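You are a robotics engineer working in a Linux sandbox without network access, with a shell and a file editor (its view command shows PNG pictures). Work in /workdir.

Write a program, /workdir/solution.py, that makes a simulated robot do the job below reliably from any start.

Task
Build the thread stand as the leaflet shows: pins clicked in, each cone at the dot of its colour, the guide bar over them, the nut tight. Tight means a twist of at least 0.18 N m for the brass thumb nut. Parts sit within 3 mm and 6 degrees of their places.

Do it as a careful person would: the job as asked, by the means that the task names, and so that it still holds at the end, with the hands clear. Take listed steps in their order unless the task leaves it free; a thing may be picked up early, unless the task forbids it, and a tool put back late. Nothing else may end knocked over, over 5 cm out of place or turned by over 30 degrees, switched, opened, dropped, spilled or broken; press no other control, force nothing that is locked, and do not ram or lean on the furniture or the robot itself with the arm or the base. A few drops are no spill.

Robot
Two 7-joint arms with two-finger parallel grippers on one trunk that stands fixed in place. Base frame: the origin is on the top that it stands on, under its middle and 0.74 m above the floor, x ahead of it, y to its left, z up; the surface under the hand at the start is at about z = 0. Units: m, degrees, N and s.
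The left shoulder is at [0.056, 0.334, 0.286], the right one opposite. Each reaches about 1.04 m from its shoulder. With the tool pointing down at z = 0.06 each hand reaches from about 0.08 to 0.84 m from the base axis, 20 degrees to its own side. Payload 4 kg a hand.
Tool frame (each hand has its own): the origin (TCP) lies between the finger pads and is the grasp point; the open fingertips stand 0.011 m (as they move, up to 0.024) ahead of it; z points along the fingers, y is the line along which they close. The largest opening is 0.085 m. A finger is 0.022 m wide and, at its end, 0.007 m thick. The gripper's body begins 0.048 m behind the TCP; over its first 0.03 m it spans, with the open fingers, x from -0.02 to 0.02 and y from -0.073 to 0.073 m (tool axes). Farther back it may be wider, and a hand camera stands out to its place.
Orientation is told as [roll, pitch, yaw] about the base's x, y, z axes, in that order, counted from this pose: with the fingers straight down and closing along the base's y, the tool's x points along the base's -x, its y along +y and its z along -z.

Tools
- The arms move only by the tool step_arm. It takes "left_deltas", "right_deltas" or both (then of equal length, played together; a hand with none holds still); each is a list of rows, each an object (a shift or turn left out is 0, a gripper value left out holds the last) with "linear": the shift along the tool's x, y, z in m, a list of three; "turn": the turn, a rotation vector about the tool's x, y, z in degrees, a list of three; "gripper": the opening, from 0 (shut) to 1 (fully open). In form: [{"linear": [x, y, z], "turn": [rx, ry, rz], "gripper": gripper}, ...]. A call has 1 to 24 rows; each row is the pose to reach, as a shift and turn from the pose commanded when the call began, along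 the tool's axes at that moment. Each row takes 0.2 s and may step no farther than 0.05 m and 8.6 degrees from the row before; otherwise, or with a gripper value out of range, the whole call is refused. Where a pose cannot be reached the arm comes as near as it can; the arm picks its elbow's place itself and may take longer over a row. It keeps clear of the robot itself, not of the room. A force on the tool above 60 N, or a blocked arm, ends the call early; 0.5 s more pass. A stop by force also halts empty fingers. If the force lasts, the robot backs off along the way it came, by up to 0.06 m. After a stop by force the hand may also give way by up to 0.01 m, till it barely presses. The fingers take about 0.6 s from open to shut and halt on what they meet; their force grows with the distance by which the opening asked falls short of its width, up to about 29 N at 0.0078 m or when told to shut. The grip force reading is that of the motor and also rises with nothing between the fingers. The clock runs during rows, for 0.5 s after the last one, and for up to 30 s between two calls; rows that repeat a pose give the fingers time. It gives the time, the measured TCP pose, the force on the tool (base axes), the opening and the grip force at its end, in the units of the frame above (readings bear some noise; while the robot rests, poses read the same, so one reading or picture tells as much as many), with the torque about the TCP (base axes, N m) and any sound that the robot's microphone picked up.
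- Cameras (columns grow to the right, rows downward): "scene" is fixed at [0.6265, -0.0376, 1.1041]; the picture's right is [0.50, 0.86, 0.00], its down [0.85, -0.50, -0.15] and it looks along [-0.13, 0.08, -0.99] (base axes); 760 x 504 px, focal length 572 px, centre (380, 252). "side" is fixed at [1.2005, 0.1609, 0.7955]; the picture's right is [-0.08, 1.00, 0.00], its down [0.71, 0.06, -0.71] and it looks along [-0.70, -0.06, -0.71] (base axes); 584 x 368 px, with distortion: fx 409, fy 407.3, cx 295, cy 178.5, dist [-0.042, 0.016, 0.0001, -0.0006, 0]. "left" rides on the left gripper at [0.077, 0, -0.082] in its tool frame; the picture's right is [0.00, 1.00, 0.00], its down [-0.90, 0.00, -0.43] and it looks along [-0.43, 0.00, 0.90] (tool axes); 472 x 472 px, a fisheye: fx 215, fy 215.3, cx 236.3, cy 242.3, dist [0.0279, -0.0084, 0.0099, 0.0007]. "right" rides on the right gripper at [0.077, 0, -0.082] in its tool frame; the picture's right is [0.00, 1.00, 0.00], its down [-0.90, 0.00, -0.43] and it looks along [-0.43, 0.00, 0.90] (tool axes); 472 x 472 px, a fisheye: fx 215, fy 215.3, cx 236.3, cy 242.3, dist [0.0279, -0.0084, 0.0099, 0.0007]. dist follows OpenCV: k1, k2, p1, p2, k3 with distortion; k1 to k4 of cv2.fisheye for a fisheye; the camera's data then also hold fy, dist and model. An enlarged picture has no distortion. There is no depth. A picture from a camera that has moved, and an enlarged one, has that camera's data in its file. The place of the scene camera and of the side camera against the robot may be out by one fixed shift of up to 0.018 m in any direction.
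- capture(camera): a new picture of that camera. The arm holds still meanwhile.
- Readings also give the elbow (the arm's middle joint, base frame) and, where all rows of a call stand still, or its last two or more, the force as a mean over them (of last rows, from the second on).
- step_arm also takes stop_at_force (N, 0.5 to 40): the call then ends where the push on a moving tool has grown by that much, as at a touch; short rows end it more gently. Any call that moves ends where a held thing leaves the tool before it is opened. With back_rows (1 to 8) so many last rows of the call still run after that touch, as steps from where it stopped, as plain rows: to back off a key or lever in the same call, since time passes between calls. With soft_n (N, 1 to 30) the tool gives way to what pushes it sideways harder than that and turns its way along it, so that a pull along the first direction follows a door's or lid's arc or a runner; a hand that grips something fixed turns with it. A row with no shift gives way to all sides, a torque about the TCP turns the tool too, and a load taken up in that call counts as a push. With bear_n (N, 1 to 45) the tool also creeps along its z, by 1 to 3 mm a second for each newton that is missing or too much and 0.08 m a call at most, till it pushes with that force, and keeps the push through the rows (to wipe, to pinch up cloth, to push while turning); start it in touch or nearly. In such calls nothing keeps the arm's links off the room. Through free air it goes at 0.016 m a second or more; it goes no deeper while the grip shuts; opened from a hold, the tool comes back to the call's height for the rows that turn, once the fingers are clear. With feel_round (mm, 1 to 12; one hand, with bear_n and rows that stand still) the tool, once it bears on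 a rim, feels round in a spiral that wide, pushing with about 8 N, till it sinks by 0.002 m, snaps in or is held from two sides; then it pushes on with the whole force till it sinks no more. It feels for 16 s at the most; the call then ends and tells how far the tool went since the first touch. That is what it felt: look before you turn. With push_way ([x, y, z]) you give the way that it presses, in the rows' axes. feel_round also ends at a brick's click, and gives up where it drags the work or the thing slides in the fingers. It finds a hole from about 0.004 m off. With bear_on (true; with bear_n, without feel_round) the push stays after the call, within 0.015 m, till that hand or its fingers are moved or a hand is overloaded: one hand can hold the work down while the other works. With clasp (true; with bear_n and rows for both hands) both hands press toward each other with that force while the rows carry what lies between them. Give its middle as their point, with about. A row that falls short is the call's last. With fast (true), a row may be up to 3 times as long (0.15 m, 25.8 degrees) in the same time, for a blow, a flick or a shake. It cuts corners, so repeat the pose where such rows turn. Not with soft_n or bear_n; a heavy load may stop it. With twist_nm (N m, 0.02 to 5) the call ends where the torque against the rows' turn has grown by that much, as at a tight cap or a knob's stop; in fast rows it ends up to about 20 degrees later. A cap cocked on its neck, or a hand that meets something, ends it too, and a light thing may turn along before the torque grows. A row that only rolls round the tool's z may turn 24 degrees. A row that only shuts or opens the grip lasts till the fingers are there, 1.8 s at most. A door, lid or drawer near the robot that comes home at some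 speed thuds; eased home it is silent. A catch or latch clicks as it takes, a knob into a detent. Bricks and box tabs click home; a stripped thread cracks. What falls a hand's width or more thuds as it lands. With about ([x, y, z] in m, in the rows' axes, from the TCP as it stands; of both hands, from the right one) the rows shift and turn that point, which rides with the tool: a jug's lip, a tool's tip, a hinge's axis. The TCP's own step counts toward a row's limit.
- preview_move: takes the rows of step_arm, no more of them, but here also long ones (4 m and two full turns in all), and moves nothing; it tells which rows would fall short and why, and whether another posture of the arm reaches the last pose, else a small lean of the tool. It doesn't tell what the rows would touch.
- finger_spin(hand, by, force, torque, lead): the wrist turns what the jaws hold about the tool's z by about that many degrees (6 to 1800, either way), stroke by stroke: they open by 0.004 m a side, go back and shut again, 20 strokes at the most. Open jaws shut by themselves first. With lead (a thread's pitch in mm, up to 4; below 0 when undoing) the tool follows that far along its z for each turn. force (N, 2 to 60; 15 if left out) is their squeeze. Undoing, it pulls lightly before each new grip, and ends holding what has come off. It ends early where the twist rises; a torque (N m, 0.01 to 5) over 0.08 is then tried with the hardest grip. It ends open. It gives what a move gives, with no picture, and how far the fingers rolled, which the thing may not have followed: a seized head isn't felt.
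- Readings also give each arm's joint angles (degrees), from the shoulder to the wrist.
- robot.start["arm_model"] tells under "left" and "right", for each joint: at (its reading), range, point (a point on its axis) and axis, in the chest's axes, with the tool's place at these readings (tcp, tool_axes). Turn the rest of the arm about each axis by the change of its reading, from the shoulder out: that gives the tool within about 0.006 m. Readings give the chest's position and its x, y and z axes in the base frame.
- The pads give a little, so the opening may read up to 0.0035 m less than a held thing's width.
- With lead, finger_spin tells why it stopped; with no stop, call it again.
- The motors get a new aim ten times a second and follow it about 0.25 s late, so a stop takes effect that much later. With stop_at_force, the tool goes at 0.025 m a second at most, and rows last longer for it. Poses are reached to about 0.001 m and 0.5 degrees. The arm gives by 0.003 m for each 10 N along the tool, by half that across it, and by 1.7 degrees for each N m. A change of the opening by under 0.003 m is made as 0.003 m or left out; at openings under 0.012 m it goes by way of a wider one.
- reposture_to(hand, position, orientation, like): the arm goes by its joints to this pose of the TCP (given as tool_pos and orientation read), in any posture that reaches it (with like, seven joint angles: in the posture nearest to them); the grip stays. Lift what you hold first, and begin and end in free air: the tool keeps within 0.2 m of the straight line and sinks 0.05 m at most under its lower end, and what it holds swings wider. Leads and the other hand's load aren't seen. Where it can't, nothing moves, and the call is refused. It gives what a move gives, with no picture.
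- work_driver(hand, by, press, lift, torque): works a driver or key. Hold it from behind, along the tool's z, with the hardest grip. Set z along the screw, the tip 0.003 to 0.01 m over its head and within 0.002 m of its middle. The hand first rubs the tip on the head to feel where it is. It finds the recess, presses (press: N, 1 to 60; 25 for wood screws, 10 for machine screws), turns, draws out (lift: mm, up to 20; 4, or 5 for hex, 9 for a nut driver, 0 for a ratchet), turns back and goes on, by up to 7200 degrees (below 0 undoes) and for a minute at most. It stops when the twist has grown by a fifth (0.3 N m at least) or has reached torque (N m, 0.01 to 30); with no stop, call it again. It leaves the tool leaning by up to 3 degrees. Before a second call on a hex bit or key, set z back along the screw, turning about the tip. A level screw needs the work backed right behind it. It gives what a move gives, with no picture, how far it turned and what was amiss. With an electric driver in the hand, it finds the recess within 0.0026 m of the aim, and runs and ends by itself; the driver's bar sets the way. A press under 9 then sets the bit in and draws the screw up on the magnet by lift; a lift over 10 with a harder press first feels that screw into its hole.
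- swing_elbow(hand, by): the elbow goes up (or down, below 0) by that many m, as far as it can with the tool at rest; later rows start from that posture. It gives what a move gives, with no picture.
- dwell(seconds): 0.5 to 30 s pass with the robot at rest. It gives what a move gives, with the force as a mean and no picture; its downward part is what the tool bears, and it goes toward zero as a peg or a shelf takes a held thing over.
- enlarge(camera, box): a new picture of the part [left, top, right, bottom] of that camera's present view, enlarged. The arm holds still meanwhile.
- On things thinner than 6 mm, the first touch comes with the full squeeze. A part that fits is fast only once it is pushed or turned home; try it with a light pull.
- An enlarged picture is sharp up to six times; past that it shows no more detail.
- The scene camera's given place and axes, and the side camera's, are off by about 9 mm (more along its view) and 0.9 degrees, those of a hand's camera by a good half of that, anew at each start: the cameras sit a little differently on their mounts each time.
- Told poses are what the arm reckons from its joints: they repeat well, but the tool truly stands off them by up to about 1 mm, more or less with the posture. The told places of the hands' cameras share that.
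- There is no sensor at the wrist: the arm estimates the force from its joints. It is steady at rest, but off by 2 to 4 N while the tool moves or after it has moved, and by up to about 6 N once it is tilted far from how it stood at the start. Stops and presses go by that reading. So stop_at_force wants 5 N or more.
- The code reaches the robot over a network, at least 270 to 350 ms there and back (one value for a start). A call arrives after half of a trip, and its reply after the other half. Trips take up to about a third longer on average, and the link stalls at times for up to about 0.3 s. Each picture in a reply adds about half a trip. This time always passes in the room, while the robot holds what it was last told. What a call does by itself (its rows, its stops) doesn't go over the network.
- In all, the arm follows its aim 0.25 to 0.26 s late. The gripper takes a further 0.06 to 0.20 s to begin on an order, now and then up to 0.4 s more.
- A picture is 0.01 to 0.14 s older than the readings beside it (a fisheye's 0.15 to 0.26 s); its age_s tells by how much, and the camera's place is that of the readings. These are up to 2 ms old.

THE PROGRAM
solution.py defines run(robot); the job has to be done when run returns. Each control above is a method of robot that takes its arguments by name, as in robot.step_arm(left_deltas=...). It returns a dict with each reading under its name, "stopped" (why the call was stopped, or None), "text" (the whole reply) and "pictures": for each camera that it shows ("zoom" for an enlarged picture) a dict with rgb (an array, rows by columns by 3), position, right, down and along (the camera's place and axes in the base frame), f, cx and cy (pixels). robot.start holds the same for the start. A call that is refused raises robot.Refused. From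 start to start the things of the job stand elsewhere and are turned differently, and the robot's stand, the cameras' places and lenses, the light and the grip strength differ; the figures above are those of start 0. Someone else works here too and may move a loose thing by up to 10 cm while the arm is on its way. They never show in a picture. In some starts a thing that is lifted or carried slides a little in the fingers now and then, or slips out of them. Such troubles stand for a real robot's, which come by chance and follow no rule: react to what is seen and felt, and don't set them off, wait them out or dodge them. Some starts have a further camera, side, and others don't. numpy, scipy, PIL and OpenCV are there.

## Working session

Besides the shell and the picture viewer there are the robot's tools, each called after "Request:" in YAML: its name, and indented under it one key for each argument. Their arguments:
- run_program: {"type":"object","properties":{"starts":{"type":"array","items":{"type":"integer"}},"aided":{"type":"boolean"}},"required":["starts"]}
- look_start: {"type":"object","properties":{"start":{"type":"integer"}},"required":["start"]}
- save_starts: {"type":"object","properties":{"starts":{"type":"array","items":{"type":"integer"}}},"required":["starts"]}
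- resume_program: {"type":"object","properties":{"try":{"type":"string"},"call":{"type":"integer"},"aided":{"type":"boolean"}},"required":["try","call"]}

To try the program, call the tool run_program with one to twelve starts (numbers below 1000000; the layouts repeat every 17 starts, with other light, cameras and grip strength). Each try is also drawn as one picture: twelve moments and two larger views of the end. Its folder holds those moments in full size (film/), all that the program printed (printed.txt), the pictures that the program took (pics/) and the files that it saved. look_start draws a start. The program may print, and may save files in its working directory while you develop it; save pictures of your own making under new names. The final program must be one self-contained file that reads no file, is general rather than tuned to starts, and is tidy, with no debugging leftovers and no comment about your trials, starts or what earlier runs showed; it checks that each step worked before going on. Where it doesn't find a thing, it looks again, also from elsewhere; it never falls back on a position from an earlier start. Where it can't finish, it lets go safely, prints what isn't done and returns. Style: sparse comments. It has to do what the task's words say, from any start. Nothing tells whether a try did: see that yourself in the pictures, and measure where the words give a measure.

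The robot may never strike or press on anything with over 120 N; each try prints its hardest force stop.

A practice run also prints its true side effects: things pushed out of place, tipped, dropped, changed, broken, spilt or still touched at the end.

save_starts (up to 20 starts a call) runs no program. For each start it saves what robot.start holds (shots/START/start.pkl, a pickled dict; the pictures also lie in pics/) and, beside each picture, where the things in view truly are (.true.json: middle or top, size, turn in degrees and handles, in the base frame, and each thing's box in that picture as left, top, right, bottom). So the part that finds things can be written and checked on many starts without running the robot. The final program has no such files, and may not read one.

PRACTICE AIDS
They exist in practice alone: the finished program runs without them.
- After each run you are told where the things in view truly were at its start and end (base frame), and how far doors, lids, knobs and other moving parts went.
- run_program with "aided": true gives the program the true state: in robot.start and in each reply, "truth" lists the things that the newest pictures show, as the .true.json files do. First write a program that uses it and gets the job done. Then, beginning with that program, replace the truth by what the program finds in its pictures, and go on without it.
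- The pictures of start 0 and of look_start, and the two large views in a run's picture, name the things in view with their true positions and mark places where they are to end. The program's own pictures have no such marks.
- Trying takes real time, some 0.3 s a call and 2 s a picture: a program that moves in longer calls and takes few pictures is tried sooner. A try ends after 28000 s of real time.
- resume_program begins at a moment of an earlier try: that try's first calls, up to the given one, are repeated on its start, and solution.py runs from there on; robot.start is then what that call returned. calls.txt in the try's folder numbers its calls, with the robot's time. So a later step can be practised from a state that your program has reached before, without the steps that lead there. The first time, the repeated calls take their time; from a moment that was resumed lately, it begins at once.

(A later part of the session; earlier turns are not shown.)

```bash
cd /workdir && cat src/a_geom.py src/b_parts.py src/c_vision.py
```

```text
"""Builds the thread stand: pins, cone holders, cones, mast, guide bar, thumb nut."""
import itertools
import math
from contextlib import suppress
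from functools import partial

import cv2
import numpy as np
from scipy import ndimage
from scipy.optimize import least_squares
from scipy.spatial import ConvexHull
from scipy.spatial.transform import Rotation

MM = 0.001
UP = np.array([0.0, 0.0, 1.0])
HANDS = ("left", "right")
TOOL_DOWN = np.diag([-1.0, 1.0, -1.0])


class Trouble(Exception):
    """A step did not work; it may be tried again."""


def wrap(angle, period=360.0):
    return (angle + period / 2) % period - period / 2


def unit(v):
    return v / (np.linalg.norm(v, axis=-1, keepdims=True) + 1e-12)


def heading(v):
    return math.degrees(math.atan2(v[1], v[0]))


def rot(axis, degrees):
    x, y, z = axis
    k = np.array([[0.0, -z, y], [z, 0.0, -x], [-y, x, 0.0]])
    a = math.radians(degrees)
    return np.eye(3) + math.sin(a) * k + (1 - math.cos(a)) * k @ k


def turn_of(matrix):
    return Rotation.from_matrix(matrix).as_rotvec(degrees=True)


class Pose:
    def __init__(self, p, R=None):
        self.p = np.array(p, float)
        self.R = np.eye(3) if R is None else np.array(R, float)

    def __mul__(self, other):
        return Pose(self.p + self.R @ other.p, self.R @ other.R)

    def __call__(self, points):
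        return np.asarray(points, float) @ self.R.T + self.p

    def inv(self):
        return Pose(-self.R.T @ self.p, self.R.T)

    def moved(self, shift):
        return Pose(self.p + shift, self.R)

    def raised(self, dz):
        return self.moved(UP * dz)

    def nudged(self, step):
        """Shifted and turned (radians) along its own axes."""
        return self * Pose(step[:3], Rotation.from_rotvec(step[3:6]).as_matrix())

    def spun(self, degrees, point):
        """Turned about the plumb line through a point."""
        turn = rot(UP, degrees)
        return Pose(point + turn @ (self.p - point), turn @ self.R)

    def toward(self, other, share):
        turn = Rotation.from_rotvec(turn_of(self.R.T @ other.R) * share, degrees=True)
        return Pose(self.p + (other.p - self.p) * share, self.R @ turn.as_matrix())

    def gap(self, other):
        return np.linalg.norm(self.p - other.p), np.linalg.norm(turn_of(self.R.T @ other.R))

    @property
    def yaw(self):
        return heading(self.R[:, 0])

    @property
    def tilt(self):
        return math.degrees(math.acos(np.clip(self.R[2, 2], -1, 1)))

    @property
    def lying(self):
        return self.tilt > 45


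def scatter(pose, spans, steps):
    """Poses within the spans along (m) and about (degrees) a pose's axes, itself first."""
    ranges = [sorted(np.arange(-round(span / step), round(span / step) + 1) * step, key=abs) for span, step in zip(spans, steps)]
    turns = Rotation.from_rotvec(list(itertools.product(*ranges[3:])), degrees=True).as_matrix()
    shifts = pose(list(itertools.product(*ranges[:3])))
    return [Pose(p, R) for R in pose.R @ turns for p in shifts]


def upright(p, yaw=0.0):
    return Pose(p, rot(UP, yaw))


def tool_pose(p, yaw, lean=0.0, roll=0.0):
    """Fingers down; a lean above 0 lifts the side with the camera."""
    return Pose(p, rot(UP, yaw) @ rot((1, 0, 0), roll) @ rot((0, 1, 0), lean) @ TOOL_DOWN)


def split(pose):
    """Yaw, lean and roll of a tool pose."""
    x, y, z = pose.R[2]
    return heading(pose.R[:, 1]) - 90, math.degrees(math.atan2(x, -z)), math.degrees(math.asin(y))


class Kinematics:
    """One arm's joints, for planning with the elbow up."""

    def __init__(self, start, hand):
        model = start["arm_model"][hand]
        chest = Pose(start["chest position"], np.array(start["chest axes"]).T)
        self.at = np.array(model["at"], float)
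        self.low, self.high = np.array(model["range"], float).T
        self.points = chest(model["point"])
        self.axes = unit(np.array(model["axis"], float) @ chest.R.T)
        self.tool = chest * Pose(model["tcp"], Rotation.from_matrix(np.array(model["tool_axes"]).T).as_matrix())
        self.shoulder = np.array([*self.points[0, :2], self.points[1, 2]])
        self.upper = np.linalg.norm(self.points[3] - self.points[1])
        self.fore = np.linalg.norm(self.points[5] - self.points[3])
        self.hand = np.linalg.norm(self.tool.p - self.points[5])
        self.home = np.array([0.0, 30.0, 0.0, 80.0, 0.0, 70.0, 0.0])

    def forward(self, q):
        R, t = np.eye(3), np.zeros(3)
        points, axes = np.empty((7, 3)), np.empty((7, 3))
        for i in range(7):
            points[i], axes[i] = R @ self.points[i] + t, R @ self.axes[i]
            turn = rot(axes[i], q[i] - self.at[i])
            R, t = turn @ R, turn @ (t - points[i]) + points[i]
        return Pose(t, R) * self.tool, points, axes

    def forearms(self, poses):
        """Points along the forearm for each tool pose."""
        wrists = np.array([pose.p - pose.R[:, 2] * self.hand for pose in poses])
        way = unit(wrists - self.shoulder)
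        reach = np.linalg.norm(wrists - self.shoulder, axis=1, keepdims=True)
        along = (self.upper ** 2 - self.fore ** 2 + reach ** 2) / (2 * reach)
        rise = np.sqrt(np.maximum(self.upper ** 2 - along ** 2, 0))
        elbows = self.shoulder + way * along + unit(UP - way * way[:, 2:]) * rise
        return np.stack([wrists + (elbows - wrists) * share for share in (0.15, 0.3, 0.5)], 1)

    def solve(self, pose):
        """Joint angles with the elbow up, or None where the pose is out of reach."""
        to_wrist = pose.p - pose.R[:, 2] * self.hand - self.shoulder
        reach = np.linalg.norm(to_wrist)
        if not abs(self.upper - self.fore) + 0.02 < reach < self.upper + self.fore - 0.004:
            return None
        q = self.home.copy()
        _, points, axes = self.forward(q)
        q[0] = wrap(heading(to_wrist) - heading(np.cross(axes[1], UP))) * np.sign(axes[0, 2])
        q[3] = math.degrees(math.acos((reach ** 2 - self.upper ** 2 - self.fore ** 2) / (2 * self.upper * self.fore)))
        q[1] = math.degrees(math.acos(to_wrist[2] / reach) - math.asin(self.fore * math.sin(math.radians(q[3])) / reach))
        _, points, axes = self.forward(q)
        fore, z = unit(points[5] - points[3]), pose.R[:, 2]
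        bend = math.degrees(math.acos(np.clip(fore @ z, -1, 1)))
        q[5] = bend
        q[4] = self._angle(axes[4], self.forward(q)[0].R[:, 2], z)
        now, _, axes = self.forward(q)
        q[6] = self._angle(axes[6], now.R[:, 0], pose.R[:, 0])
        return q

    @staticmethod
    def _angle(axis, a, b):
        return math.degrees(math.atan2(axis @ np.cross(a, b), a @ b - (a @ axis) * (b @ axis)))

    def margin(self, q):
        """Degrees to the nearest joint limit or stretched elbow."""
        if q is None:
            return -99.0
        return min((q - self.low).min(), (self.high - q).min(), q[3] - 15, q[5] - 5, 100 - abs(q[4]))


# Shapes of the parts, given in mm with z up from the part's foot. An edge is a row of
# point, tangent, polarity (+1: darker inside, -1: brighter inside, 0: either) and weight.

def circle(x, y, z, r, polarity=0, weight=1.0):
    a = np.linspace(0, 2 * np.pi, int(np.clip(5 * r, 20, 56)), endpoint=False)
    c, s, o = np.cos(a), np.sin(a), np.ones_like(a)
    return np.c_[(x + r * c) * MM, (y + r * s) * MM, z * MM * o, -s, c, 0 * o, polarity * o, weight * o]


def line(a, b, polarity=0, weight=1.0, count=None):
    a, b = np.array(a, float), np.array(b, float)
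    count = count or int(np.clip(np.linalg.norm(b - a) / 5, 7, 36))
    t = np.linspace(0.15, 0.85, count)[:, None] if count <= 8 else (np.arange(count)[:, None] + 0.5) / count
    return np.c_[(a + (b - a) * t) * MM, np.tile([*unit(b - a), polarity, weight], (count, 1))]


def outline(corners, z, polarity=0, weight=1.0):
    return np.vstack([line((*a, z), (*b, z), polarity, weight) for a, b in zip(corners, corners[1:] + corners[:1])])


def rectangle(x, y, z, hx, hy, polarity=0, weight=1.0):
    return outline([(x - hx, y - hy), (x + hx, y - hy), (x + hx, y + hy), (x - hx, y + hy)], z, polarity, weight)


class Part:
    """boxes: (x, y, half x, half y, z0, z1); rounds and flanks: (z0, z1, r0, r1) about the z axis;
    period: the turn after which it looks the same; tilts: those at which it comes to rest when dropped."""

    def __init__(self, name, top, edges, boxes=(), rounds=(), flanks=(), period=0, tilts=(0,)):
        self.name, self.top, self.period, self.tilts = name, top * MM, period, tilts
        self.edges = np.vstack(edges)
        self.boxes, self.rounds, self.flanks = (np.array(s, float) * MM for s in (boxes, rounds, flanks))
        self.radius = np.linalg.norm(self.edges[:, :2], axis=1).max()
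        balls = []
        for z0, z1, r0, r1 in self.rounds:
            for t, a in itertools.product(np.linspace(0, 1, 2 + int((z1 - z0) / 0.02)), np.arange(8) * np.pi / 4):
                r = r0 + (r1 - r0) * t
                balls.append((r * math.cos(a), r * math.sin(a), z0 + (z1 - z0) * t, 0))
            balls.append((0, 0, z0, 0))
        for x, y, hx, hy, z0, z1 in self.boxes:
            spans = ((x - hx, x + hx), (y - hy, y + hy), (z0, z1), (0, 0))
            balls += itertools.product(*({*np.linspace(a, b, 2 + int((b - a) / 0.02))} for a, b in spans))
        self.balls = np.array(balls)
        self.middle = (self.balls.min(0) + self.balls.max(0))[:3] / 2
        spans = [*self.rounds, *((z0, z1, hx, hx) for _, _, hx, _, z0, z1 in self.boxes)]
        self.keel = np.vstack([np.linspace((r0, 0, z0), (r1, 0, z1), 2 + int((z1 - z0) / (2 * MM))) for z0, z1, r0, r1 in spans])

    def resting(self, place, level=0.0, tilt=0.0):
        """Its pose on a level top, with its middle over a place."""
        pose = Pose([0, 0, 0], rot((0, 1, 0), tilt))
        return pose.moved([*(place[:2] - pose(self.middle)[:2]), level - pose(self.balls[:, :3])[:, 2].min()])

    def distance(self, points):
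        x, y, z = np.moveaxis(points, -1, 0)
        nearest = np.full(x.shape, 9.0)
        gaps = [(abs(x - cx) - hx, abs(y - cy) - hy, abs(z - (z0 + z1) / 2) - (z1 - z0) / 2)
                for cx, cy, hx, hy, z0, z1 in self.boxes]
        gaps += [(np.hypot(x, y) - np.interp(z, (z0, z1), (r0, r1)), abs(z - (z0 + z1) / 2) - (z1 - z0) / 2)
                 for z0, z1, r0, r1 in self.rounds]
        for gap in map(np.array, gaps):
            outside = np.sqrt((np.maximum(gap, 0) ** 2).sum(0))
            nearest = np.minimum(nearest, outside + np.minimum(gap.max(0), 0))
        return nearest

    def edges_from(self, eye):
        """The fixed edges and the outlines of the round flanks as seen from a point."""
        edges = [self.edges]
        for z0, z1, r0, r1 in self.flanks:
            cosine = (r0 + (r1 - r0) / (z1 - z0) * (eye[2] - z0)) / max(np.hypot(*eye[:2]), 1e-6)
            if abs(cosine) < 0.8:
                for a in math.atan2(eye[1], eye[0]) + math.acos(cosine) * np.array([1, -1]):
                    c, s = math.cos(a), math.sin(a)
                    ends = np.array([[r0 * c, r0 * s, z0], [r1 * c, r1 * s, z1]]) / MM
                    edges.append(line(*ends, weight=min(1, 1.8 * np.hypot(*unit(eye)[:2])), count=18))
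        return np.vstack(edges)


PLATE_TOP = 20 * MM
HOLES = [np.array([x, 0.0, 20.0]) * MM for x in (-78, 0, 78)]
DOTS = [np.array([x, -37.4, 20.3]) * MM for x in (-78, 0, 78)]
SOCKET = np.array([0.0, 65.0, 48.0]) * MM
PIN_SEATS = [np.array([x, 0.0, 6.0]) * MM for x in (-75, -28, 19)]
MAST_SEAT = np.array([72.0, 0.0, 4.0]) * MM
SHOULDER = 225 * MM
REST_TOP = 14 * MM

BASE = Part(
    "base", 20,
    [circle(x, 0, 20, 5.2, 1) for x in (-78, 0, 78)] + [circle(x, -37.4, 20.3, 6) for x in (-78, 0, 78)]
    + [rectangle(0, 65, 48, 7.2, 7.2, 1), rectangle(0, 19.3, 20, 118, 67, 0, 0.15),
       rectangle(0, 19.3, 0, 118, 67, 0, 0.05)],
    boxes=[(0, 19.3, 118, 67, 0, 20), (0, 65, 13.7, 13.7, 20, 48)], period=360)
BLOCK = Part(
    "pin block", 26, [rectangle(0, 0, 26, 100, 35), rectangle(0, 0, 0, 100, 35, 0, 0.3)],
    boxes=[(0, 0, 100, 35, 0, 26)], period=180)
PIN = Part(
    "pin", 90, [circle(0, 0, 90, 4), circle(0, 0, 89, 5), circle(0, 0, 1, 5)],
    rounds=[(0, 89, 5, 5), (89, 90, 5, 4)], flanks=[(2, 86, 5, 5)], tilts=(0, 90))
HOLDER = Part(
    "cone holder", 50,
    [circle(0, 0, 50, 5.3, 1), circle(0, 0, 50, 12, 0, 0.3), circle(0, 0, 4.3, 19.6, 0, 0.3),
     circle(0, 0, 4.3, 26, 0, 0.6), circle(0, 0, -0.4, 26, 0, 0.6)],
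    rounds=[(0, 4, 26, 26), (4, 46, 19.5, 14.3), (46, 50, 14.3, 12)], flanks=[(14, 44, 18.3, 14.55)],
    tilts=(0, 105.6))
CONE = Part(
    "cone", 105,
    [circle(0, 0, 105, 8.1, 1), circle(0, 0, 104.4, 11, 0, 0.3), circle(0, 0, 90, 19.8, 0, 0.4), circle(0, 0, 10, 29, 0, 0.4)],
    rounds=[(0, 10, 23, 22), (10, 90, 29, 19.8), (90, 105, 12.5, 11)], flanks=[(14, 86, 28.5, 20.3)],
    tilts=(0, 96.6))
MAST = Part(
    "mast", 225,
    [rectangle(0, 0, 225, 7, 7), rectangle(0, 0, 1, 7, 7), circle(0, 0, 245, 1.8, 0, 0.3)]
    + [line((x, y, 2), (x, y, 222)) for x in (-7, 7) for y in (-7, 7)],
    boxes=[(0, 0, 7, 7, 0, 225), (0, 0, 4.5, 4.5, 225, 234)], rounds=[(234, 245, 3, 3)], flanks=[(235, 243, 3, 3)],
    period=90, tilts=(0, 90))
STUD = Part(
    "stud", 245, [circle(0, 0, 245, 1.8), circle(0, 0, 243.8, 3, 0, 0.5), circle(0, 0, 234.3, 3, 0, 0.5)],
    rounds=[(234, 243.8, 3, 3), (243.8, 245, 3, 1.8)], flanks=[(235, 243, 3, 3)])
BAR = Part(
    "guide bar", 10,
    [circle(x, -65, 10.3, r, p) for x in (-78, 0, 78) for r, p in ((5.2, -1), (2.5, 1))]
    + [rectangle(0, 0, 10, 4.7, 4.7, 0, 0.3),
       outline([(-88, -72), (88, -72), (88, -58), (12, -58), (12, 12), (-12, 12), (-12, -58), (-88, -58)], 10, 0, 0.3)],
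    boxes=[(0, -65, 88, 7, 0, 10), (0, -23, 12, 35, 0, 10)], period=360)
NUT = Part(
    "nut", 15, [circle(0, 0, 15, 3.2, 1), circle(0, 0, 15, 13.8, 0, 0.5), circle(0, 0, 3.4, 13.7, 0, 0.2)],
    rounds=[(0, 3, 7, 7), (3, 15, 13.8, 13.8)], tilts=(0, 90))

# The flanks of a standing rod mirror the ground, so from afar only its cap tells.
CAPS = {
    PIN: Part("pin", 90, [circle(0, 0, 90, 4.15)], rounds=[(80, 89, 5, 5)]),
    MAST: Part("mast", 225, [rectangle(0, 0, 225, 7, 7)], boxes=[(0, 0, 7, 7, 215, 225), (0, 0, 4.5, 4.5, 225, 234)],
               rounds=[(234, 245, 3, 3)])}


class Thing:
    """A part at a place: loose, or fixed to the thing or hand that carries it."""

    def __init__(self, part, pose, parent=None, colour=None):
        self.part, self.local, self.parent, self.colour = part, pose, parent, colour
        self.lost = False

    @property
    def pose(self):
        return self.parent.pose * self.local if self.parent else self.local

    def put(self, pose, parent=None, lost=False):
        self.parent, self.lost = parent, lost
        self.local = parent.pose.inv() * pose if parent else pose

    @property
    def middle(self):
        return self.pose(self.part.middle)

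    @property
    def points(self):
        return self.pose(self.part.balls[:, :3])

    def distance(self, points):
< truncated lines 345-423 >
...  gap = part.distance(points)
    weight = np.where(abs(points[:, 2] - part.middle[2]) > part.middle[2] - 0.025, 3, 1)
    inside, around = weight * (gap < -MM), weight * (gap > 1.5 * MM) * (gap < 7 * MM)
    values = inside / inside.sum() - around / around.sum()
    return points[values != 0], np.c_[values, 0 * values][values != 0]


class Fit:
    """seen: the share of a part that nothing hides; support: the share of that which the picture bears out."""

    def __init__(self, pose, support=0.0, seen=0.0):
        self.pose, self.support, self.seen = pose, support, seen
        self.seen_at, self.colour = pose, None

    def good(self, support=0.7, seen=0.3):
        return self.support >= support and self.seen >= seen


class View:
    """A picture with its camera's corrected place; balls are the fingers that block it."""

    def __init__(self, picture, correction=np.zeros(6), balls=()):
        self.picture, self.balls = picture, balls
        self.tool = None
        self.told = picture_pose(picture)
        self.camera = self.told.nudged(correction)
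        self.rgb = cv2.GaussianBlur(np.asarray(picture["rgb"], np.float32), (0, 0), 0.6)

    def project(self, points):
        return lens(self.picture, self.camera.inv()(points))

    def onto_table(self, points):
        """Where the lines of sight through these points meet the table."""
        rays = points - self.camera.p
        return points - rays * points[..., 2:] / rays[..., 2:]

    def pixel(self, point):
        return max(self.camera.inv()(point)[2], 0.02) / self.picture["f"]

    def shows(self, points, border=4):
        uv = self.project(points)
        return ((uv > border) & (uv < np.array(self.rgb.shape[1::-1]) - border)).all(-1)

    def sample(self, uv):
        flat = (uv.reshape(-1, uv.shape[-2], 2) - 0.5).astype(np.float32)
        colours = [ndimage.map_coordinates(self.rgb[..., k], flat[..., ::-1].transpose(2, 0, 1), order=1,
                                           mode="nearest") for k in range(3)]
        return np.stack(colours, -1).reshape(*uv.shape[:-1], 3)

    def colour(self, pose, edges):
        points = pose(edges[:, :3])
        return np.median(self.sample(self.project(points)[None])[0], axis=0)

    def unblocked(self, points):
        """Which points lie in the picture and not behind the fingers."""
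        rays = points - self.camera.p
        free, lengths, rays = self.shows(points), np.linalg.norm(rays, axis=-1), unit(rays)
        for *centre, radius in self.balls:
            offset = centre - self.camera.p
            along = rays @ offset
            free &= (along > lengths) | (offset @ offset - along ** 2 > (radius + 0.7 * MM) ** 2)
        return free

    def free(self, points, own, others):
        """Which points nothing hides."""
        rays = unit(self.camera.p - points)
        steps = np.r_[1, 2, 3.5, 5, 7, np.arange(10, 130, 4), np.arange(130, 280, 6)] * MM
        march = points[:, None] + rays[:, None] * steps[:, None]
        free = self.unblocked(points) & (own.distance(march) > -0.25 * MM).all(1)
        low, high = march[..., :2].min((0, 1)), march[..., :2].max((0, 1))
        for other in others:
            reach = other.part.radius + other.part.top * math.sin(math.radians(other.pose.tilt)) + 0.01
            if (other.pose.p[:2] > low - reach).all() and (other.pose.p[:2] < high + reach).all():
                free &= (other.distance(march) > np.minimum(1.5 * MM, 0.2 * steps) - 0.5 * MM).all(1)
        return free

    def find_edges(self, points, tangents, polarity, reach):
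        """Looks across each edge; gives the pixels found, the normals and which were found."""
        uv = self.project(points)
        along = unit(self.project(points + tangents * 1e-4) - uv)
        normal = np.c_[-along[:, 1], along[:, 0]]
        offsets = np.arange(-math.ceil(2 * reach) - 3, math.ceil(2 * reach) + 3.5) / 2
        strip = uv[:, None, None] + np.array([-1.2, 0, 1.2])[:, None, None] * along[:, None, None]
        colours = self.sample(strip + offsets[:, None] * normal[:, None, None])
        across = (colours[:, :, 4:] - colours[:, :, :-4]).mean(1) / 2
        sideways = np.linalg.norm(colours[:, 2, 2:-2] - colours[:, 0, 2:-2], axis=-1) / 2.4
        size = np.linalg.norm(across, axis=-1)
        strength = np.where(polarity[:, None] == 0, size, across.sum(-1) / math.sqrt(3) * polarity[:, None])
        offsets = offsets[2:-2]
        peak = (strength[:, 1:-1] >= strength[:, :-2]) & (strength[:, 1:-1] > strength[:, 2:])
        peak &= (strength[:, 1:-1] > 2.5) & (sideways[:, 1:-1] < 0.6 * size[:, 1:-1] + 0.7)
        merit = peak * np.sqrt(abs(strength[:, 1:-1])) * np.exp(-0.7 * (offsets[1:-1] / reach) ** 2)
        rows, best = np.arange(len(uv)), merit.argmax(1) + 1
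        a, b, c = (strength[rows, best + k] for k in (-1, 0, 1))
        offset = offsets[best] + 0.25 * np.clip((c - a) / np.maximum(2 * b - a - c, 1e-6), -1, 1)
        return uv + normal * offset[:, None], normal, merit.max(1) > 0

    def fit(self, part, pose, slack, reach=4 * MM, others=()):
        """Fits a part's edges. slack: how far it may be off along (m) and about (degrees) its axes."""
        slack = np.maximum(np.r_[slack[:3], np.radians(slack[3:])], 1e-6)
        step, pixel = np.zeros(6), self.pixel(pose(part.middle))
        reach = max(reach / pixel, 2.5)
        for stage, span in enumerate((reach, reach * 0.6, max(reach / 3, 2), max(reach / 6, 1.5), 1.5)):
            now = pose.nudged(step)
            if stage in (0, 2):
                edges = part.edges_from(now.inv()(self.camera.p))
                total = edges[:, 7].sum()
                riders = [Thing(t.part, now * t.local) if getattr(t.parent, "part", None) is part else t for t in others]
                edges = edges[self.free(now(edges[:, :3]), Thing(part, now), riders)]
                if len(edges) < 8:
                    return Fit(pose)
            found, normal, valid = self.find_edges(now(edges[:, :3]), edges[:, 3:6] @ now.R.T, edges[:, 6], span)

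            def misses(x):
                return ((self.project(pose.nudged(x)(edges[:, :3])) - found) * normal).sum(1)

            miss = misses(step)
            slopes = np.array([(misses(step + d) - miss) / 1e-5 for d in np.eye(6) * 1e-5]).T
            change = np.zeros(6)
            for scale in np.maximum(span * np.array([1, 0.5, 0.3, 0.25, 0.25]), 0.5):
                weight = valid * edges[:, 7] / (1 + ((miss + slopes @ change) / scale) ** 2) ** 2 / (2 * scale) ** 2
                normal_matrix = slopes.T @ (slopes * weight[:, None]) + np.diag(slack ** -2)
                change = -np.linalg.solve(normal_matrix, slopes.T @ (weight * miss) + step / slack ** 2)
            step += change
        hit = valid & (abs(misses(step)) < max(1.0, 0.3 * MM / pixel))
        weight = edges[:, 7]
        return Fit(pose.nudged(step), weight[hit].sum() / weight.sum(), weight.sum() / total)

    def rank(self, edges, shifts, turns, blur):
        """How well the edges match the picture at each of many poses."""
        field = cv2.GaussianBlur(edge_field(self.rgb), (0, 0), blur)
        scores = []
        for first in range(0, len(shifts), 2000):
            p, R = shifts[first:first + 2000], turns[first:first + 2000]
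            points = np.einsum("nij,kj->nki", R, edges[:, :3]) + p[:, None]
            uv = self.project(points)
            tx, ty = np.moveaxis(unit(self.project(points + np.einsum("nij,kj->nki", R, edges[:, 3:6]) * 1e-4) - uv), -1, 0)
            seen = cv2.remap(field, (uv - 0.5).astype(np.float32), None, cv2.INTER_LINEAR)
            scores.append((seen[..., 0] * (ty * ty - tx * tx) - seen[..., 1] * 2 * tx * ty) @ edges[:, 7])
        return np.concatenate(scores) / edges[:, 7].sum()

    def best_of(self, part, poses, slack, others=(), most=5):
        """Fits a part from the likeliest of many poses around the first."""
        edges = part.edges_from(poses[0].inv()(self.camera.p))
        edges = edges[self.free(poses[0](edges[:, :3]), Thing(part, poses[0]), others)]
        if len(edges) < 8:
            return Fit(poses[0])
        blur = max(1.0, 0.5 * MM / self.pixel(poses[0](part.middle)))
        scores = self.rank(edges, np.array([p.p for p in poses]), np.array([p.R for p in poses]), blur)
        starts = []
        for i in np.argsort(-scores)[:200]:
            if len(starts) < most and all(apart(part, poses[i], other) > 2.5 * MM for other in starts):
                starts.append(poses[i])
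        return max((self.fit(part, pose, slack, 1.5 * MM, others) for pose in starts), key=lambda f: f.support)

    def candidates(self, part, guess, radius, swing, most):
        """Likely poses: the guess, shifted by up to the radius and spun by up to the swing.
        A standing part is matched by the edges of its top, a lying one by its patch of colour."""
        lying, centre = guess.lying, guess(part.middle)
        z = centre[2] if lying else guess.p[2] + part.top
        extent = np.linalg.norm((guess(part.balls[:, :3]) - centre)[:, :2], axis=1).max()
        step, swing = min(6, 0.16 / extent), min(swing, 180 if lying else part.period / 2)
        fine = max(0.8 * self.pixel([*centre[:2], z]), 0.4 * MM)
        shrink = max(1, round(min(extent / 40, 1.8 * MM) / fine))
        cell = fine * shrink
        size = cv2.getOptimalDFTSize(int(2 * (radius + extent) / cell) + 24)
        axis = (np.arange(size * shrink) - (size // 2 + 0.5) * shrink + 0.5) * fine
        grid = np.stack(np.broadcast_arrays(centre[0] + axis[None], centre[1] + axis[:, None], z), -1)
        uv = (self.project(grid) - 0.5).astype(np.float32)
        flat = cv2.remap(self.rgb, uv[..., 0], uv[..., 1], cv2.INTER_LINEAR, borderMode=cv2.BORDER_REPLICATE)
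        if lying:
            field = patch_field(part, cv2.resize(flat, (size, size), interpolation=cv2.INTER_AREA), cell)
            field *= self.unblocked(grid[::shrink, ::shrink])[..., None]
            points, values = patch_stencil(part)
        else:
            field = cv2.resize(edge_field(flat) * self.shows(grid, 1)[..., None], (size, size), interpolation=cv2.INTER_AREA)
            field = cv2.GaussianBlur(field, (0, 0), 1.1) - cv2.GaussianBlur(field, (0, 0), 6)
            edges = part.edges[abs(part.edges[:, 2] - part.top) < MM]
            points = edges[:, :3]
        spectrum = cv2.dft(field, flags=cv2.DFT_COMPLEX_OUTPUT)
        best, best_spin = np.zeros((size, size), np.float32), np.zeros((size, size))
        for spin in np.linspace(-swing, swing, 1 + 2 * math.ceil(swing / step)):
            pose = guess.spun(spin, centre)
            if not lying:
                tx, ty, _ = pose.R @ edges[:, 3:6].T
                values = np.c_[ty * ty - tx * tx, -2 * tx * ty] / len(edges)
            x, y, _ = np.round((pose(points) - centre) / cell).astype(int).T
            stencil = np.zeros((size, size, 2), np.float32)
            np.add.at(stencil, (y % size, x % size), values)
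            product = cv2.mulSpectrums(spectrum, cv2.dft(stencil, flags=cv2.DFT_COMPLEX_OUTPUT), 0, conjB=True)
            score = cv2.idft(product, flags=cv2.DFT_SCALE)[..., 0]
            best_spin[score > best] = spin
            best = np.maximum(best, score)
        axis = (np.arange(size) - size // 2) * cell
        best *= np.hypot(axis[None], axis[:, None]) <= radius
        peaks = best == ndimage.maximum_filter(best, int((40 if lying else 6) * MM / cell) | 1)
        ranked = sorted(zip(*np.nonzero(peaks & (best > max(0.025, 0.45 * best.max())))), key=lambda ij: -best[ij])
        return [Fit(guess.spun(best_spin[i, j], centre).moved([axis[j], axis[i], 0]), best[i, j], 1.0) for i, j in ranked[:most]]

    def fit_fallen(self, part, pose, others):
        """Fits a part that may rest with one side higher."""
        middle = pose * Pose(part.middle)
        if pose.lying:
            poses = scatter(middle, [0, 3 * MM, 8 * MM, 9, 15, 0], [MM, 1.5 * MM, 2 * MM, 3, 5, 1])
            slack = [5 * MM, 3 * MM, 4 * MM, 3, 5, 0]
        else:
            poses = scatter(middle, [4 * MM, 4 * MM, 0, 16, 16, 3], [2 * MM] * 3 + [4, 4, 1.5])
            slack = [3 * MM, 3 * MM, 8 * MM, 4, 4, 2]
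        return self.best_of(part, [p * Pose(-part.middle) for p in poses], slack, others, 2)


HUES = {"red": 0, "yellow": 48, "green": 130, "blue": 220}


def name_colour(shares):
    r, g, b = shares
    hue = heading([2 * r - g - b, math.sqrt(3) * (g - b)])
    return "black" if np.ptp(shares) < 0.23 else min(HUES, key=lambda name: abs(wrap(hue - HUES[name])))


def cone_colour(view, pose):
    """The thread's colour against the white of the core."""
    return name_colour(view.colour(pose, circle(0, 0, 91, 16.5)) / (view.colour(pose, circle(0, 0, 105, 9.6)) + 1))


def dot_colours(view, pose):
    """The dots' colours against the grey of the plate."""
    ratios = [view.colour(pose, circle(*dot / MM, 3)) / (view.colour(pose, circle(*dot / MM, 8.3)) + 1) for dot in DOTS]
    return tuple(name_colour(ratio / ratio.max()) for ratio in ratios)


def amid_wood(view, thing, others):
    """A hand's camera shows the table on both sides of a thing, except where known things hide it."""
    radius, top = thing.part.radius / MM, thing.part.top / MM
    for side in (-1, 1):
        ends = [((0, y, 0), (0, y, top)) if thing.pose.lying else ((-20, y, top), (20, y, top))
                for y in side * (radius + np.array([7, 14, 21]))]
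        points = view.onto_table(thing.pose(np.vstack([line(a, b, count=12)[:, :3] for a, b in ends])))
        r, _, b = view.sample(view.project(points)[None])[0].T
        hidden = view.unblocked(points) & ~view.free(points, thing, others)
        if np.mean(hidden | (r > 1.43 * b)) < 0.65:
            return False
    return True


def looks_right(view, part, pose):
    """Tells a part from a chance match of edges by its shades."""
    def shade(*shape):
        return view.colour(pose, shape[0](*shape[1:]))

    if pose.lying:
        return True
    if part in CAPS:
        face = shade(circle, 0, 0, part.top / MM, 1 if part is PIN else 6)
        return face.min() > max(100, 0.78 * face.max())
    if part is BASE:
        return len(set(dot_colours(view, pose)) - {"black"}) >= 2
    if part is BLOCK:
        r, g, b = shade(rectangle, 0, 0, 26, 90, 25) / (shade(rectangle, 0, 0, 0, 125, 60) + 1)
        return r > 0.8 * b and 0.2 < g < 0.85
    if part is BAR:
        stem, eyelets = shade(rectangle, 0, -30, 10, 6, 15), [shade(circle, x, -65, 10, 3.8) for x in (-78, 0, 78)]
        crossbar = shade(rectangle, 0, -65, 10, 65, 3)
        return min(map(sum, eyelets)) > 1.2 * stem.sum() and np.ptp(stem / (crossbar + 1)) < 0.3 * stem.sum() / crossbar.sum()
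    if part is NUT:
        face = shade(circle, 0, 0, 15, 9)
        return shade(circle, 0, 0, 15, 1.2).sum() < 0.7 * face.sum() and face[0] >= face[2]
    if part is HOLDER:
        return shade(circle, 0, 0, 50, 2.5).sum() < 0.7 * shade(circle, 0, 0, 50, 8.5).sum()
    return True
```

```bash
cd /workdir && sed -n 155,191p src/b_parts.py; sed -n 1,55p src/c_vision.py; cat src/d_arm.py
```

```text
        return self.pose(self.part.middle)

    @property
    def points(self):
        return self.pose(self.part.balls[:, :3])

    def distance(self, points):
        return self.part.distance(self.pose.inv()(points))

    def __str__(self):
        return f"{self.colour} {self.part.name}" if self.colour else self.part.name


def leanings(part, pose, most=4.5):
    """The poses that a rod can take in a loose hole."""
    return scatter(pose, [0, 0, 0, most, most, 0], [math.degrees(0.7 * MM / part.top)] * 6)


def fingertip(opening):
    """How far the fingertips stand ahead of the TCP."""
    return 0.011 + math.sqrt(0.05715 ** 2 - (opening / 2 - 0.0057) ** 2) - 0.0437


def hand_balls(opening):
    """The hand as balls (x, y, z, radius) in the tool frame; the pads come first."""
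    y, tip = opening / 2 / MM, fingertip(opening) / MM
    pads = [(x, y + 3.7, tip - z, 3.7) for x in (-7.5, 0, 7.5) for z in (3.5, 11, 18.5, 26, 33.5)]
    side = [(x, y + 9, tip - z, 5.5) for x in (-6, 6) for z in (11, 20, 29)]
    for t in np.linspace(0, 1, 5):
        side += [(x, y + 22 + (38 - y) * t, (tip - 43) * (1 - t) - 82 * t, 9.5) for x in (-6, 6)]
        side += [(x, y + 10 + (3 - y) * t, (tip - 43) * (1 - t) - 76 * t, 9) for x in (-11, 11)]
    side += [(0, 14, -65, 20), (0, 34, -76, 18), (0, 14, -100, 27), (-41, 7, -88, 14), (-41, 7, -103, 14),
             (62, 32, -146, 18), (62, 10, -146, 18)]
    middle = [(0, 0, -z, r) for z, r in ((120, 39), (150, 39), (185, 40), (225, 44), (270, 48), (310, 50))]
    middle += [(73, 0, -95, 17), (87, 0, -92, 17), (50, 0, -110, 12)]
    mirror = np.array([1, -1, 1, 1])
    return np.vstack([pads, pads * mirror, side, side * mirror, middle]) * MM


def picture_pose(picture):
    axes = np.array([picture["right"], picture["down"], picture["along"]], float).T
    return Pose(picture["position"], Rotation.from_matrix(axes).as_matrix())


def lens(picture, points):
    """Pixels of points given in the camera's own frame."""
    x, y, z = np.moveaxis(points, -1, 0)
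    if picture.get("model") == "fisheye":
        r = np.hypot(x, y) + 1e-12
        angle = np.arctan2(r, z)
        scale = angle * np.polyval([*picture["dist"][3::-1], 1], angle ** 2) / r
    else:
        scale = 1 / np.maximum(z, 1e-4)
    fx, fy = picture["f"], picture.get("fy", picture["f"])
    return np.stack([picture["cx"] + fx * x * scale, picture["cy"] + fy * y * scale], -1)


def apart(part, a, b):
    """How far a part moves at most from one pose to the other."""
    return np.linalg.norm(a(part.balls[:, :3]) - b(part.balls[:, :3]), axis=1).max()


def edge_field(rgb):
    """The direction of the sharp edges, as vectors at twice their angle."""
    gx, gy = (cv2.Sobel(rgb, cv2.CV_32F, *order) / 8 for order in ((1, 0), (0, 1)))
    power = (gx * gx + gy * gy).sum(-1)
    ridge = np.maximum(np.sqrt(power) - cv2.GaussianBlur(np.sqrt(power), (0, 0), 2), 0)
    weight = ridge / (ridge + 0.8) / (power + 1)
    return np.dstack([(gx * gx - gy * gy).sum(-1), 2 * (gx * gy).sum(-1)]) * weight[..., None]


def patch_field(part, rgb, cell):
    """Where the picture shows thread or brass, or else grey patches no wider than the part."""
    r, g, b = np.moveaxis(rgb, -1, 0)
    if part in (CONE, NUT):
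        patch = np.clip((np.hypot(2 * r - g - b, math.sqrt(3) * (g - b)) / (r + g + b + 1) - 0.45) / 0.15, 0, 1)
    else:
        disc = cv2.getStructuringElement(cv2.MORPH_ELLIPSE, (int((2 * part.radius + 0.01) / cell) | 1,) * 2)
        patch = np.tanh(cv2.morphologyEx(b - r / 2, cv2.MORPH_TOPHAT, disc) / 20)
    return np.dstack([patch, 0 * patch]).astype(np.float32)


def patch_stencil(part):
    """Points in and around a lying part, weighted for and against, the ends most."""
    points = np.array(list(itertools.product([0], np.arange(-40, 41) * MM, np.arange(-10, 260) * MM)))
    gap = part.distance(points)
    weight = np.where(abs(points[:, 2] - part.middle[2]) > part.middle[2] - 0.025, 3, 1)
    inside, around = weight * (gap < -MM), weight * (gap > 1.5 * MM) * (gap < 7 * MM)
    values = inside / inside.sum() - around / around.sum()
    return points[values != 0], np.c_[values, 0 * values][values != 0]




FULL_OPEN = 0.085
TRUNK_RADIUS = 0.06
SHOULDER_RADIUS = 0.08
FOREARM_RADIUS = 0.05


class Arm:
    def __init__(self, cell, hand):
        self.cell, self.hand = cell, hand
        self.kin = Kinematics(cell.reply, hand)
        self.wide = View(cell.reply["pictures"][hand])
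        self.mounts = [self.pose.inv() * self.wide.told]
        self.mount = self.mounts[0]
        self.correction = np.zeros(6)
        self.calibrated = False
        self.held, self.width = None, 0.0
        self.commanded, self.agreed = self.pose, 1

    def reading(self, name):
        return np.array(self.cell.reply[f"{self.hand}_{name}"], float)

    @property
    def pose(self):
        turn = Rotation.from_euler("xyz", self.reading("orientation"), degrees=True)
        return Pose(self.reading("tool_pos"), turn.as_matrix() @ TOOL_DOWN)

    @property
    def opening(self):
        return float(np.clip(self.reading("opening"), 0, FULL_OPEN))

    def bearing(self, point):
        return heading(np.array(point[:2]) - self.kin.shoulder[:2])

    def fingers(self, pose):
        balls = hand_balls(self.opening)
        balls = balls[balls[:, 2] > -0.08]
        return np.c_[pose(balls[:, :3]), balls[:, 3]]

    def clearance(self, poses, opening=None, skip=(), load=True):
        """For each pose, the least distance of the hand and its load from anything else; the other arm is parked."""
        balls = hand_balls(self.opening if opening is None else opening)
        if self.held and load:
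            carried = self.held.part.balls.copy()
            carried[:, :3] = self.held.local(carried[:, :3])
            balls = np.vstack([balls, carried])
        points = np.concatenate([[pose(balls[:, :3]) for pose in poses], self.kin.forearms(poses)], 1)
        radii = np.r_[balls[:, 3], [FOREARM_RADIUS] * 3]
        gaps = np.minimum(points[..., 2], self.cell.unknown_distance(points))
        for centre, radius in (([0, 0], TRUNK_RADIUS), (self.kin.shoulder[:2] * [1, -1], SHOULDER_RADIUS)):
            gaps = np.minimum(gaps, np.linalg.norm(points[..., :2] - centre, axis=-1) - radius)
        for thing in self.cell.others(self.held):
            if thing not in skip:
                corners = thing.points
                near = ((points > corners.min(0) - 0.12) & (points < corners.max(0) + 0.12)).all(-1)
                gaps[near] = np.minimum(gaps[near], thing.distance(points[near]))
        return (gaps - radii).min(1)

    def margin(self, pose):
        return self.kin.margin(self.kin.solve(pose))

    def track(self, asked=None):
        """Rows count from the commanded pose, about which the readings scatter."""
        shift, turn = self.pose.gap(asked) if asked else (1, 0)
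        self.agreed = min(self.agreed + 1, 4) if shift < 1.4 * MM and turn < 1 else 1
        self.commanded = (asked or self.pose).toward(self.pose, 1 / self.agreed)

    def act(self, name, **arguments):
        reply = self.cell.call(name, hand=self.hand, **arguments)
        self.track()
        return reply

    def play(self, poses, opening=None, **options):
        """Runs through the poses, a row each; True unless the robot stopped it."""
        for first in range(0, len(poses), 24):
            batch = poses[first:first + 24]
            steps = [self.commanded.inv() * pose for pose in batch]
            rows = [{"linear": step.p.round(6).tolist(), "turn": turn_of(step.R).round(4).tolist()} for step in steps]
            if opening is not None:
                rows[0]["gripper"] = float(np.clip(opening / FULL_OPEN, 0, 1))
            stopped = self.cell.call("step_arm", **{f"{self.hand}_deltas": rows}, **options)["stopped"]
            if any(any(row["linear"] + row["turn"]) for row in rows) or options:
                self.track(None if stopped or "bear_n" in options else batch[-1])
            if self.held and (self.opening < 0.5 * self.width or "left the tool" in str(stopped)):
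                thing, self.held = self.held, None
                thing.put(thing.pose, lost=True)
                raise Trouble(f"the {thing} slipped out of the fingers")
            if stopped:
                return False
        return True

    def slide(self, goal, step=0.02, **options):
        """A straight move."""
        start = self.commanded
        shift, turn = start.gap(goal)
        count = max(1, math.ceil(shift / step), math.ceil(turn / 7))
        return self.play([start.toward(goal, k / count) for k in range(1, count + 1)], **options)

    def reach(self, goal, step=0.02):
        """A straight move through free air, repeated if it falls short."""
        for _ in range(3):
            if self.slide(goal, step) and self.pose.gap(goal)[0] < 1.4 * MM and self.pose.gap(goal)[1] < 1:
                return
        raise Trouble(f"the {self.hand} arm did not get there")

    def creep(self, goal, step, force=10):
        """A straight move that ends at a touch; True if there was none."""
        return self.slide(goal, step, stop_at_force=force)

    def bear(self, force, rows=5, sway=0.0, **options):
        """Presses down; swaying round frees a part that binds."""
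        circuit = [self.commanded.moved(rot(UP, turn) @ [sway, 0, 0]) for turn in range(0, 360, 45) for _ in range(2) if sway]
        down = self.commanded.R.T @ -UP
        return self.play(circuit + [self.commanded] * rows, bear_n=force, push_way=down.tolist(), **options)

    def grip(self, opening):
        self.play([self.commanded] * 2, opening)

    def route(self, goal, height, pull):
        """Up, across and down; pull draws the high part toward the middle of the reach and rights the hand."""
        start = self.commanded
        (yaw0, *tilt0), (yaw1, *tilt1) = split(start), split(goal)
        yaw0 += 360 * math.floor((self.bearing(start.p) - yaw0) / 360 + 1)
        yaw1 += 360 * math.floor((self.bearing(goal.p) - yaw1) / 360 + 1)
        corners = [np.r_[start.p, yaw0, tilt0], np.r_[goal.p, yaw1, tilt1]]
        if height:
            above = [np.r_[c[:2], max(c[2], height), c[3:]] for c in corners]
            for corner in above:
                outward = corner[:2] - self.kin.shoulder[:2]
                corner[:2] -= unit(outward) * pull * np.sign(np.linalg.norm(outward) - 0.45)
                corner[4] *= 1 - pull / 0.1
            corners[1:1] = above
        corners = np.array(corners)
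        legs = np.diff(corners, axis=0)
        rows = np.maximum(np.linalg.norm(legs[:, :3], axis=1) / (0.03 if self.held else 0.042),
                          (np.hypot(legs[:, 3], legs[:, 4]) + abs(legs[:, 5])) / 7.5)
        marks = np.r_[0, np.cumsum(rows + 1e-6)]
        ramp = np.r_[0.3, 0.65, np.ones(max(0, math.ceil(marks[-1] - 1.9))), 0.65, 0.3]
        at = np.cumsum(ramp) / ramp.sum() * marks[-1]
        path = np.array([np.interp(at, marks, column) for column in corners.T]).T
        return [tool_pose(row[:3], *row[3:]) for row in path[:-1]] + [goal]

    def can_follow(self, path):
        joints = [self.kin.solve(pose) for pose in path]
        if min(map(self.kin.margin, joints)) < min(2, self.margin(self.pose) - 1):
            return False
        return all(a is None or b is None or abs(a - b).max() < 90 for a, b in zip(joints, joints[1:]))

    def travel(self, goal, opening=None):
        """Goes through free air by the lowest clear route. The elbow swings low while a steeply leaning hand turns,
        so such a turn is made high up and in stages."""
        wide = max(self.opening, opening or 0)
        ends = self.clearance([self.pose, goal], wide)
        steep = min(self.pose.tilt, goal.tilt) < 140 and self.pose.gap(goal)[1] > 30
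        heights = np.arange(0.33, 0.56, 0.03) if steep else [0, *np.arange(min(self.pose.p[2], goal.p[2]) + 0.03, 0.56, 0.03)]
        best = None
        for pull, height in itertools.product((0, 0.05, 0.1), heights):
            path = self.route(goal, height, pull)
            way = np.array([[np.linalg.norm(pose.p - end.p) for end in (self.pose, goal)] for pose in path])
            wanted = np.minimum(self.cell.berth, (ends - 2 * MM + 0.12 * np.maximum(way - 0.03, 0)).min(1))
            lack = (wanted - self.clearance(path, wide)).max()
            if (best is None or lack < best[0]) and self.can_follow(path):
                best = lack, path
                if lack <= 0:
                    break
        if best is None or best[0] > 0.6 * self.cell.berth:
            raise Trouble(f"the {self.hand} arm has no clear route")
        path = best[1] + [goal]
        stage = 5 if steep else len(path)
        for first in range(0, len(path), stage):
            if not self.play(path[first:first + stage], opening):
                raise Trouble(f"the {self.hand} arm was stopped on its way")
            self.raise_elbow()
        if self.pose.gap(goal)[0] > 0.03 or self.pose.gap(goal)[1] > 15:
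            raise Trouble(f"the {self.hand} arm did not get there")
        if self.agreed == 1:
            self.reach(goal)

    def raise_elbow(self):
        """Returns the elbow to the top, which the plans assume."""
        joints = self.kin.solve(self.pose)
        if joints is not None and np.linalg.norm(self.kin.forward(joints)[1][3] - self.reading("elbow")) > 0.06:
            self.act("swing_elbow", by=0.3)

    @property
    def park_pose(self):
        bearing = 55 * np.sign(self.kin.shoulder[1])
        return tool_pose([*(self.kin.shoulder + rot(UP, bearing) @ [0.4, 0, 0])[:2], 0.44], bearing + 180)

    def park(self):
        goal = self.park_pose
        if self.pose.gap(goal)[0] < 0.02:
            return
        if self.pose.p[2] < 0.4:
            outward = self.pose.p[:2] - self.kin.shoulder[:2]
            spot = self.kin.shoulder[:2] + unit(outward) * np.clip(np.linalg.norm(outward), 0.3, 0.55)
            bearing = self.bearing(spot)
            self.travel(tool_pose([*spot, 0.42], bearing + np.clip((split(self.pose)[0] - bearing) % 360, 30, 330)))
        orientation = Rotation.from_matrix(goal.R @ TOOL_DOWN).as_euler("xyz", degrees=True)
        self.act("reposture_to", position=goal.p.tolist(), orientation=orientation.tolist(),
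                 like=self.kin.solve(goal).tolist())

    def preview(self, pose):
        """The view that the camera would have from a tool pose, without its picture."""
        self.wide.camera, self.wide.balls = (pose * self.mount).nudged(self.correction), self.fingers(pose)
        return self.wide

    def look(self, points, border=0.012):
        """An enlarged picture of these points from the hand's camera."""
        wide, points = self.preview(self.pose), np.atleast_2d(points)
        pad = wide.picture["f"] * border / np.linalg.norm(points - wide.camera.p, axis=1).min()
        picture = self.cell.enlarge(self.hand, wide, wide.project(points), pad)
        if len(self.mounts) < 30:
            self.mounts.append(self.pose.inv() * picture_pose(picture))
            turns = Rotation.from_matrix([m.R for m in self.mounts])
            self.mount = Pose(np.median([m.p for m in self.mounts], axis=0), turns.mean().as_matrix())
        view = View(picture, self.correction, wide.balls)
        view.tool = view.told * self.mount.inv()
        return view

    def aim(self, point, distance, yaw, lean):
        """The tool pose from which the camera looks straight at a point."""
        pose = tool_pose(point, yaw, lean)
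        return pose.moved(-pose.R @ self.mount([0, 0, distance]))
```

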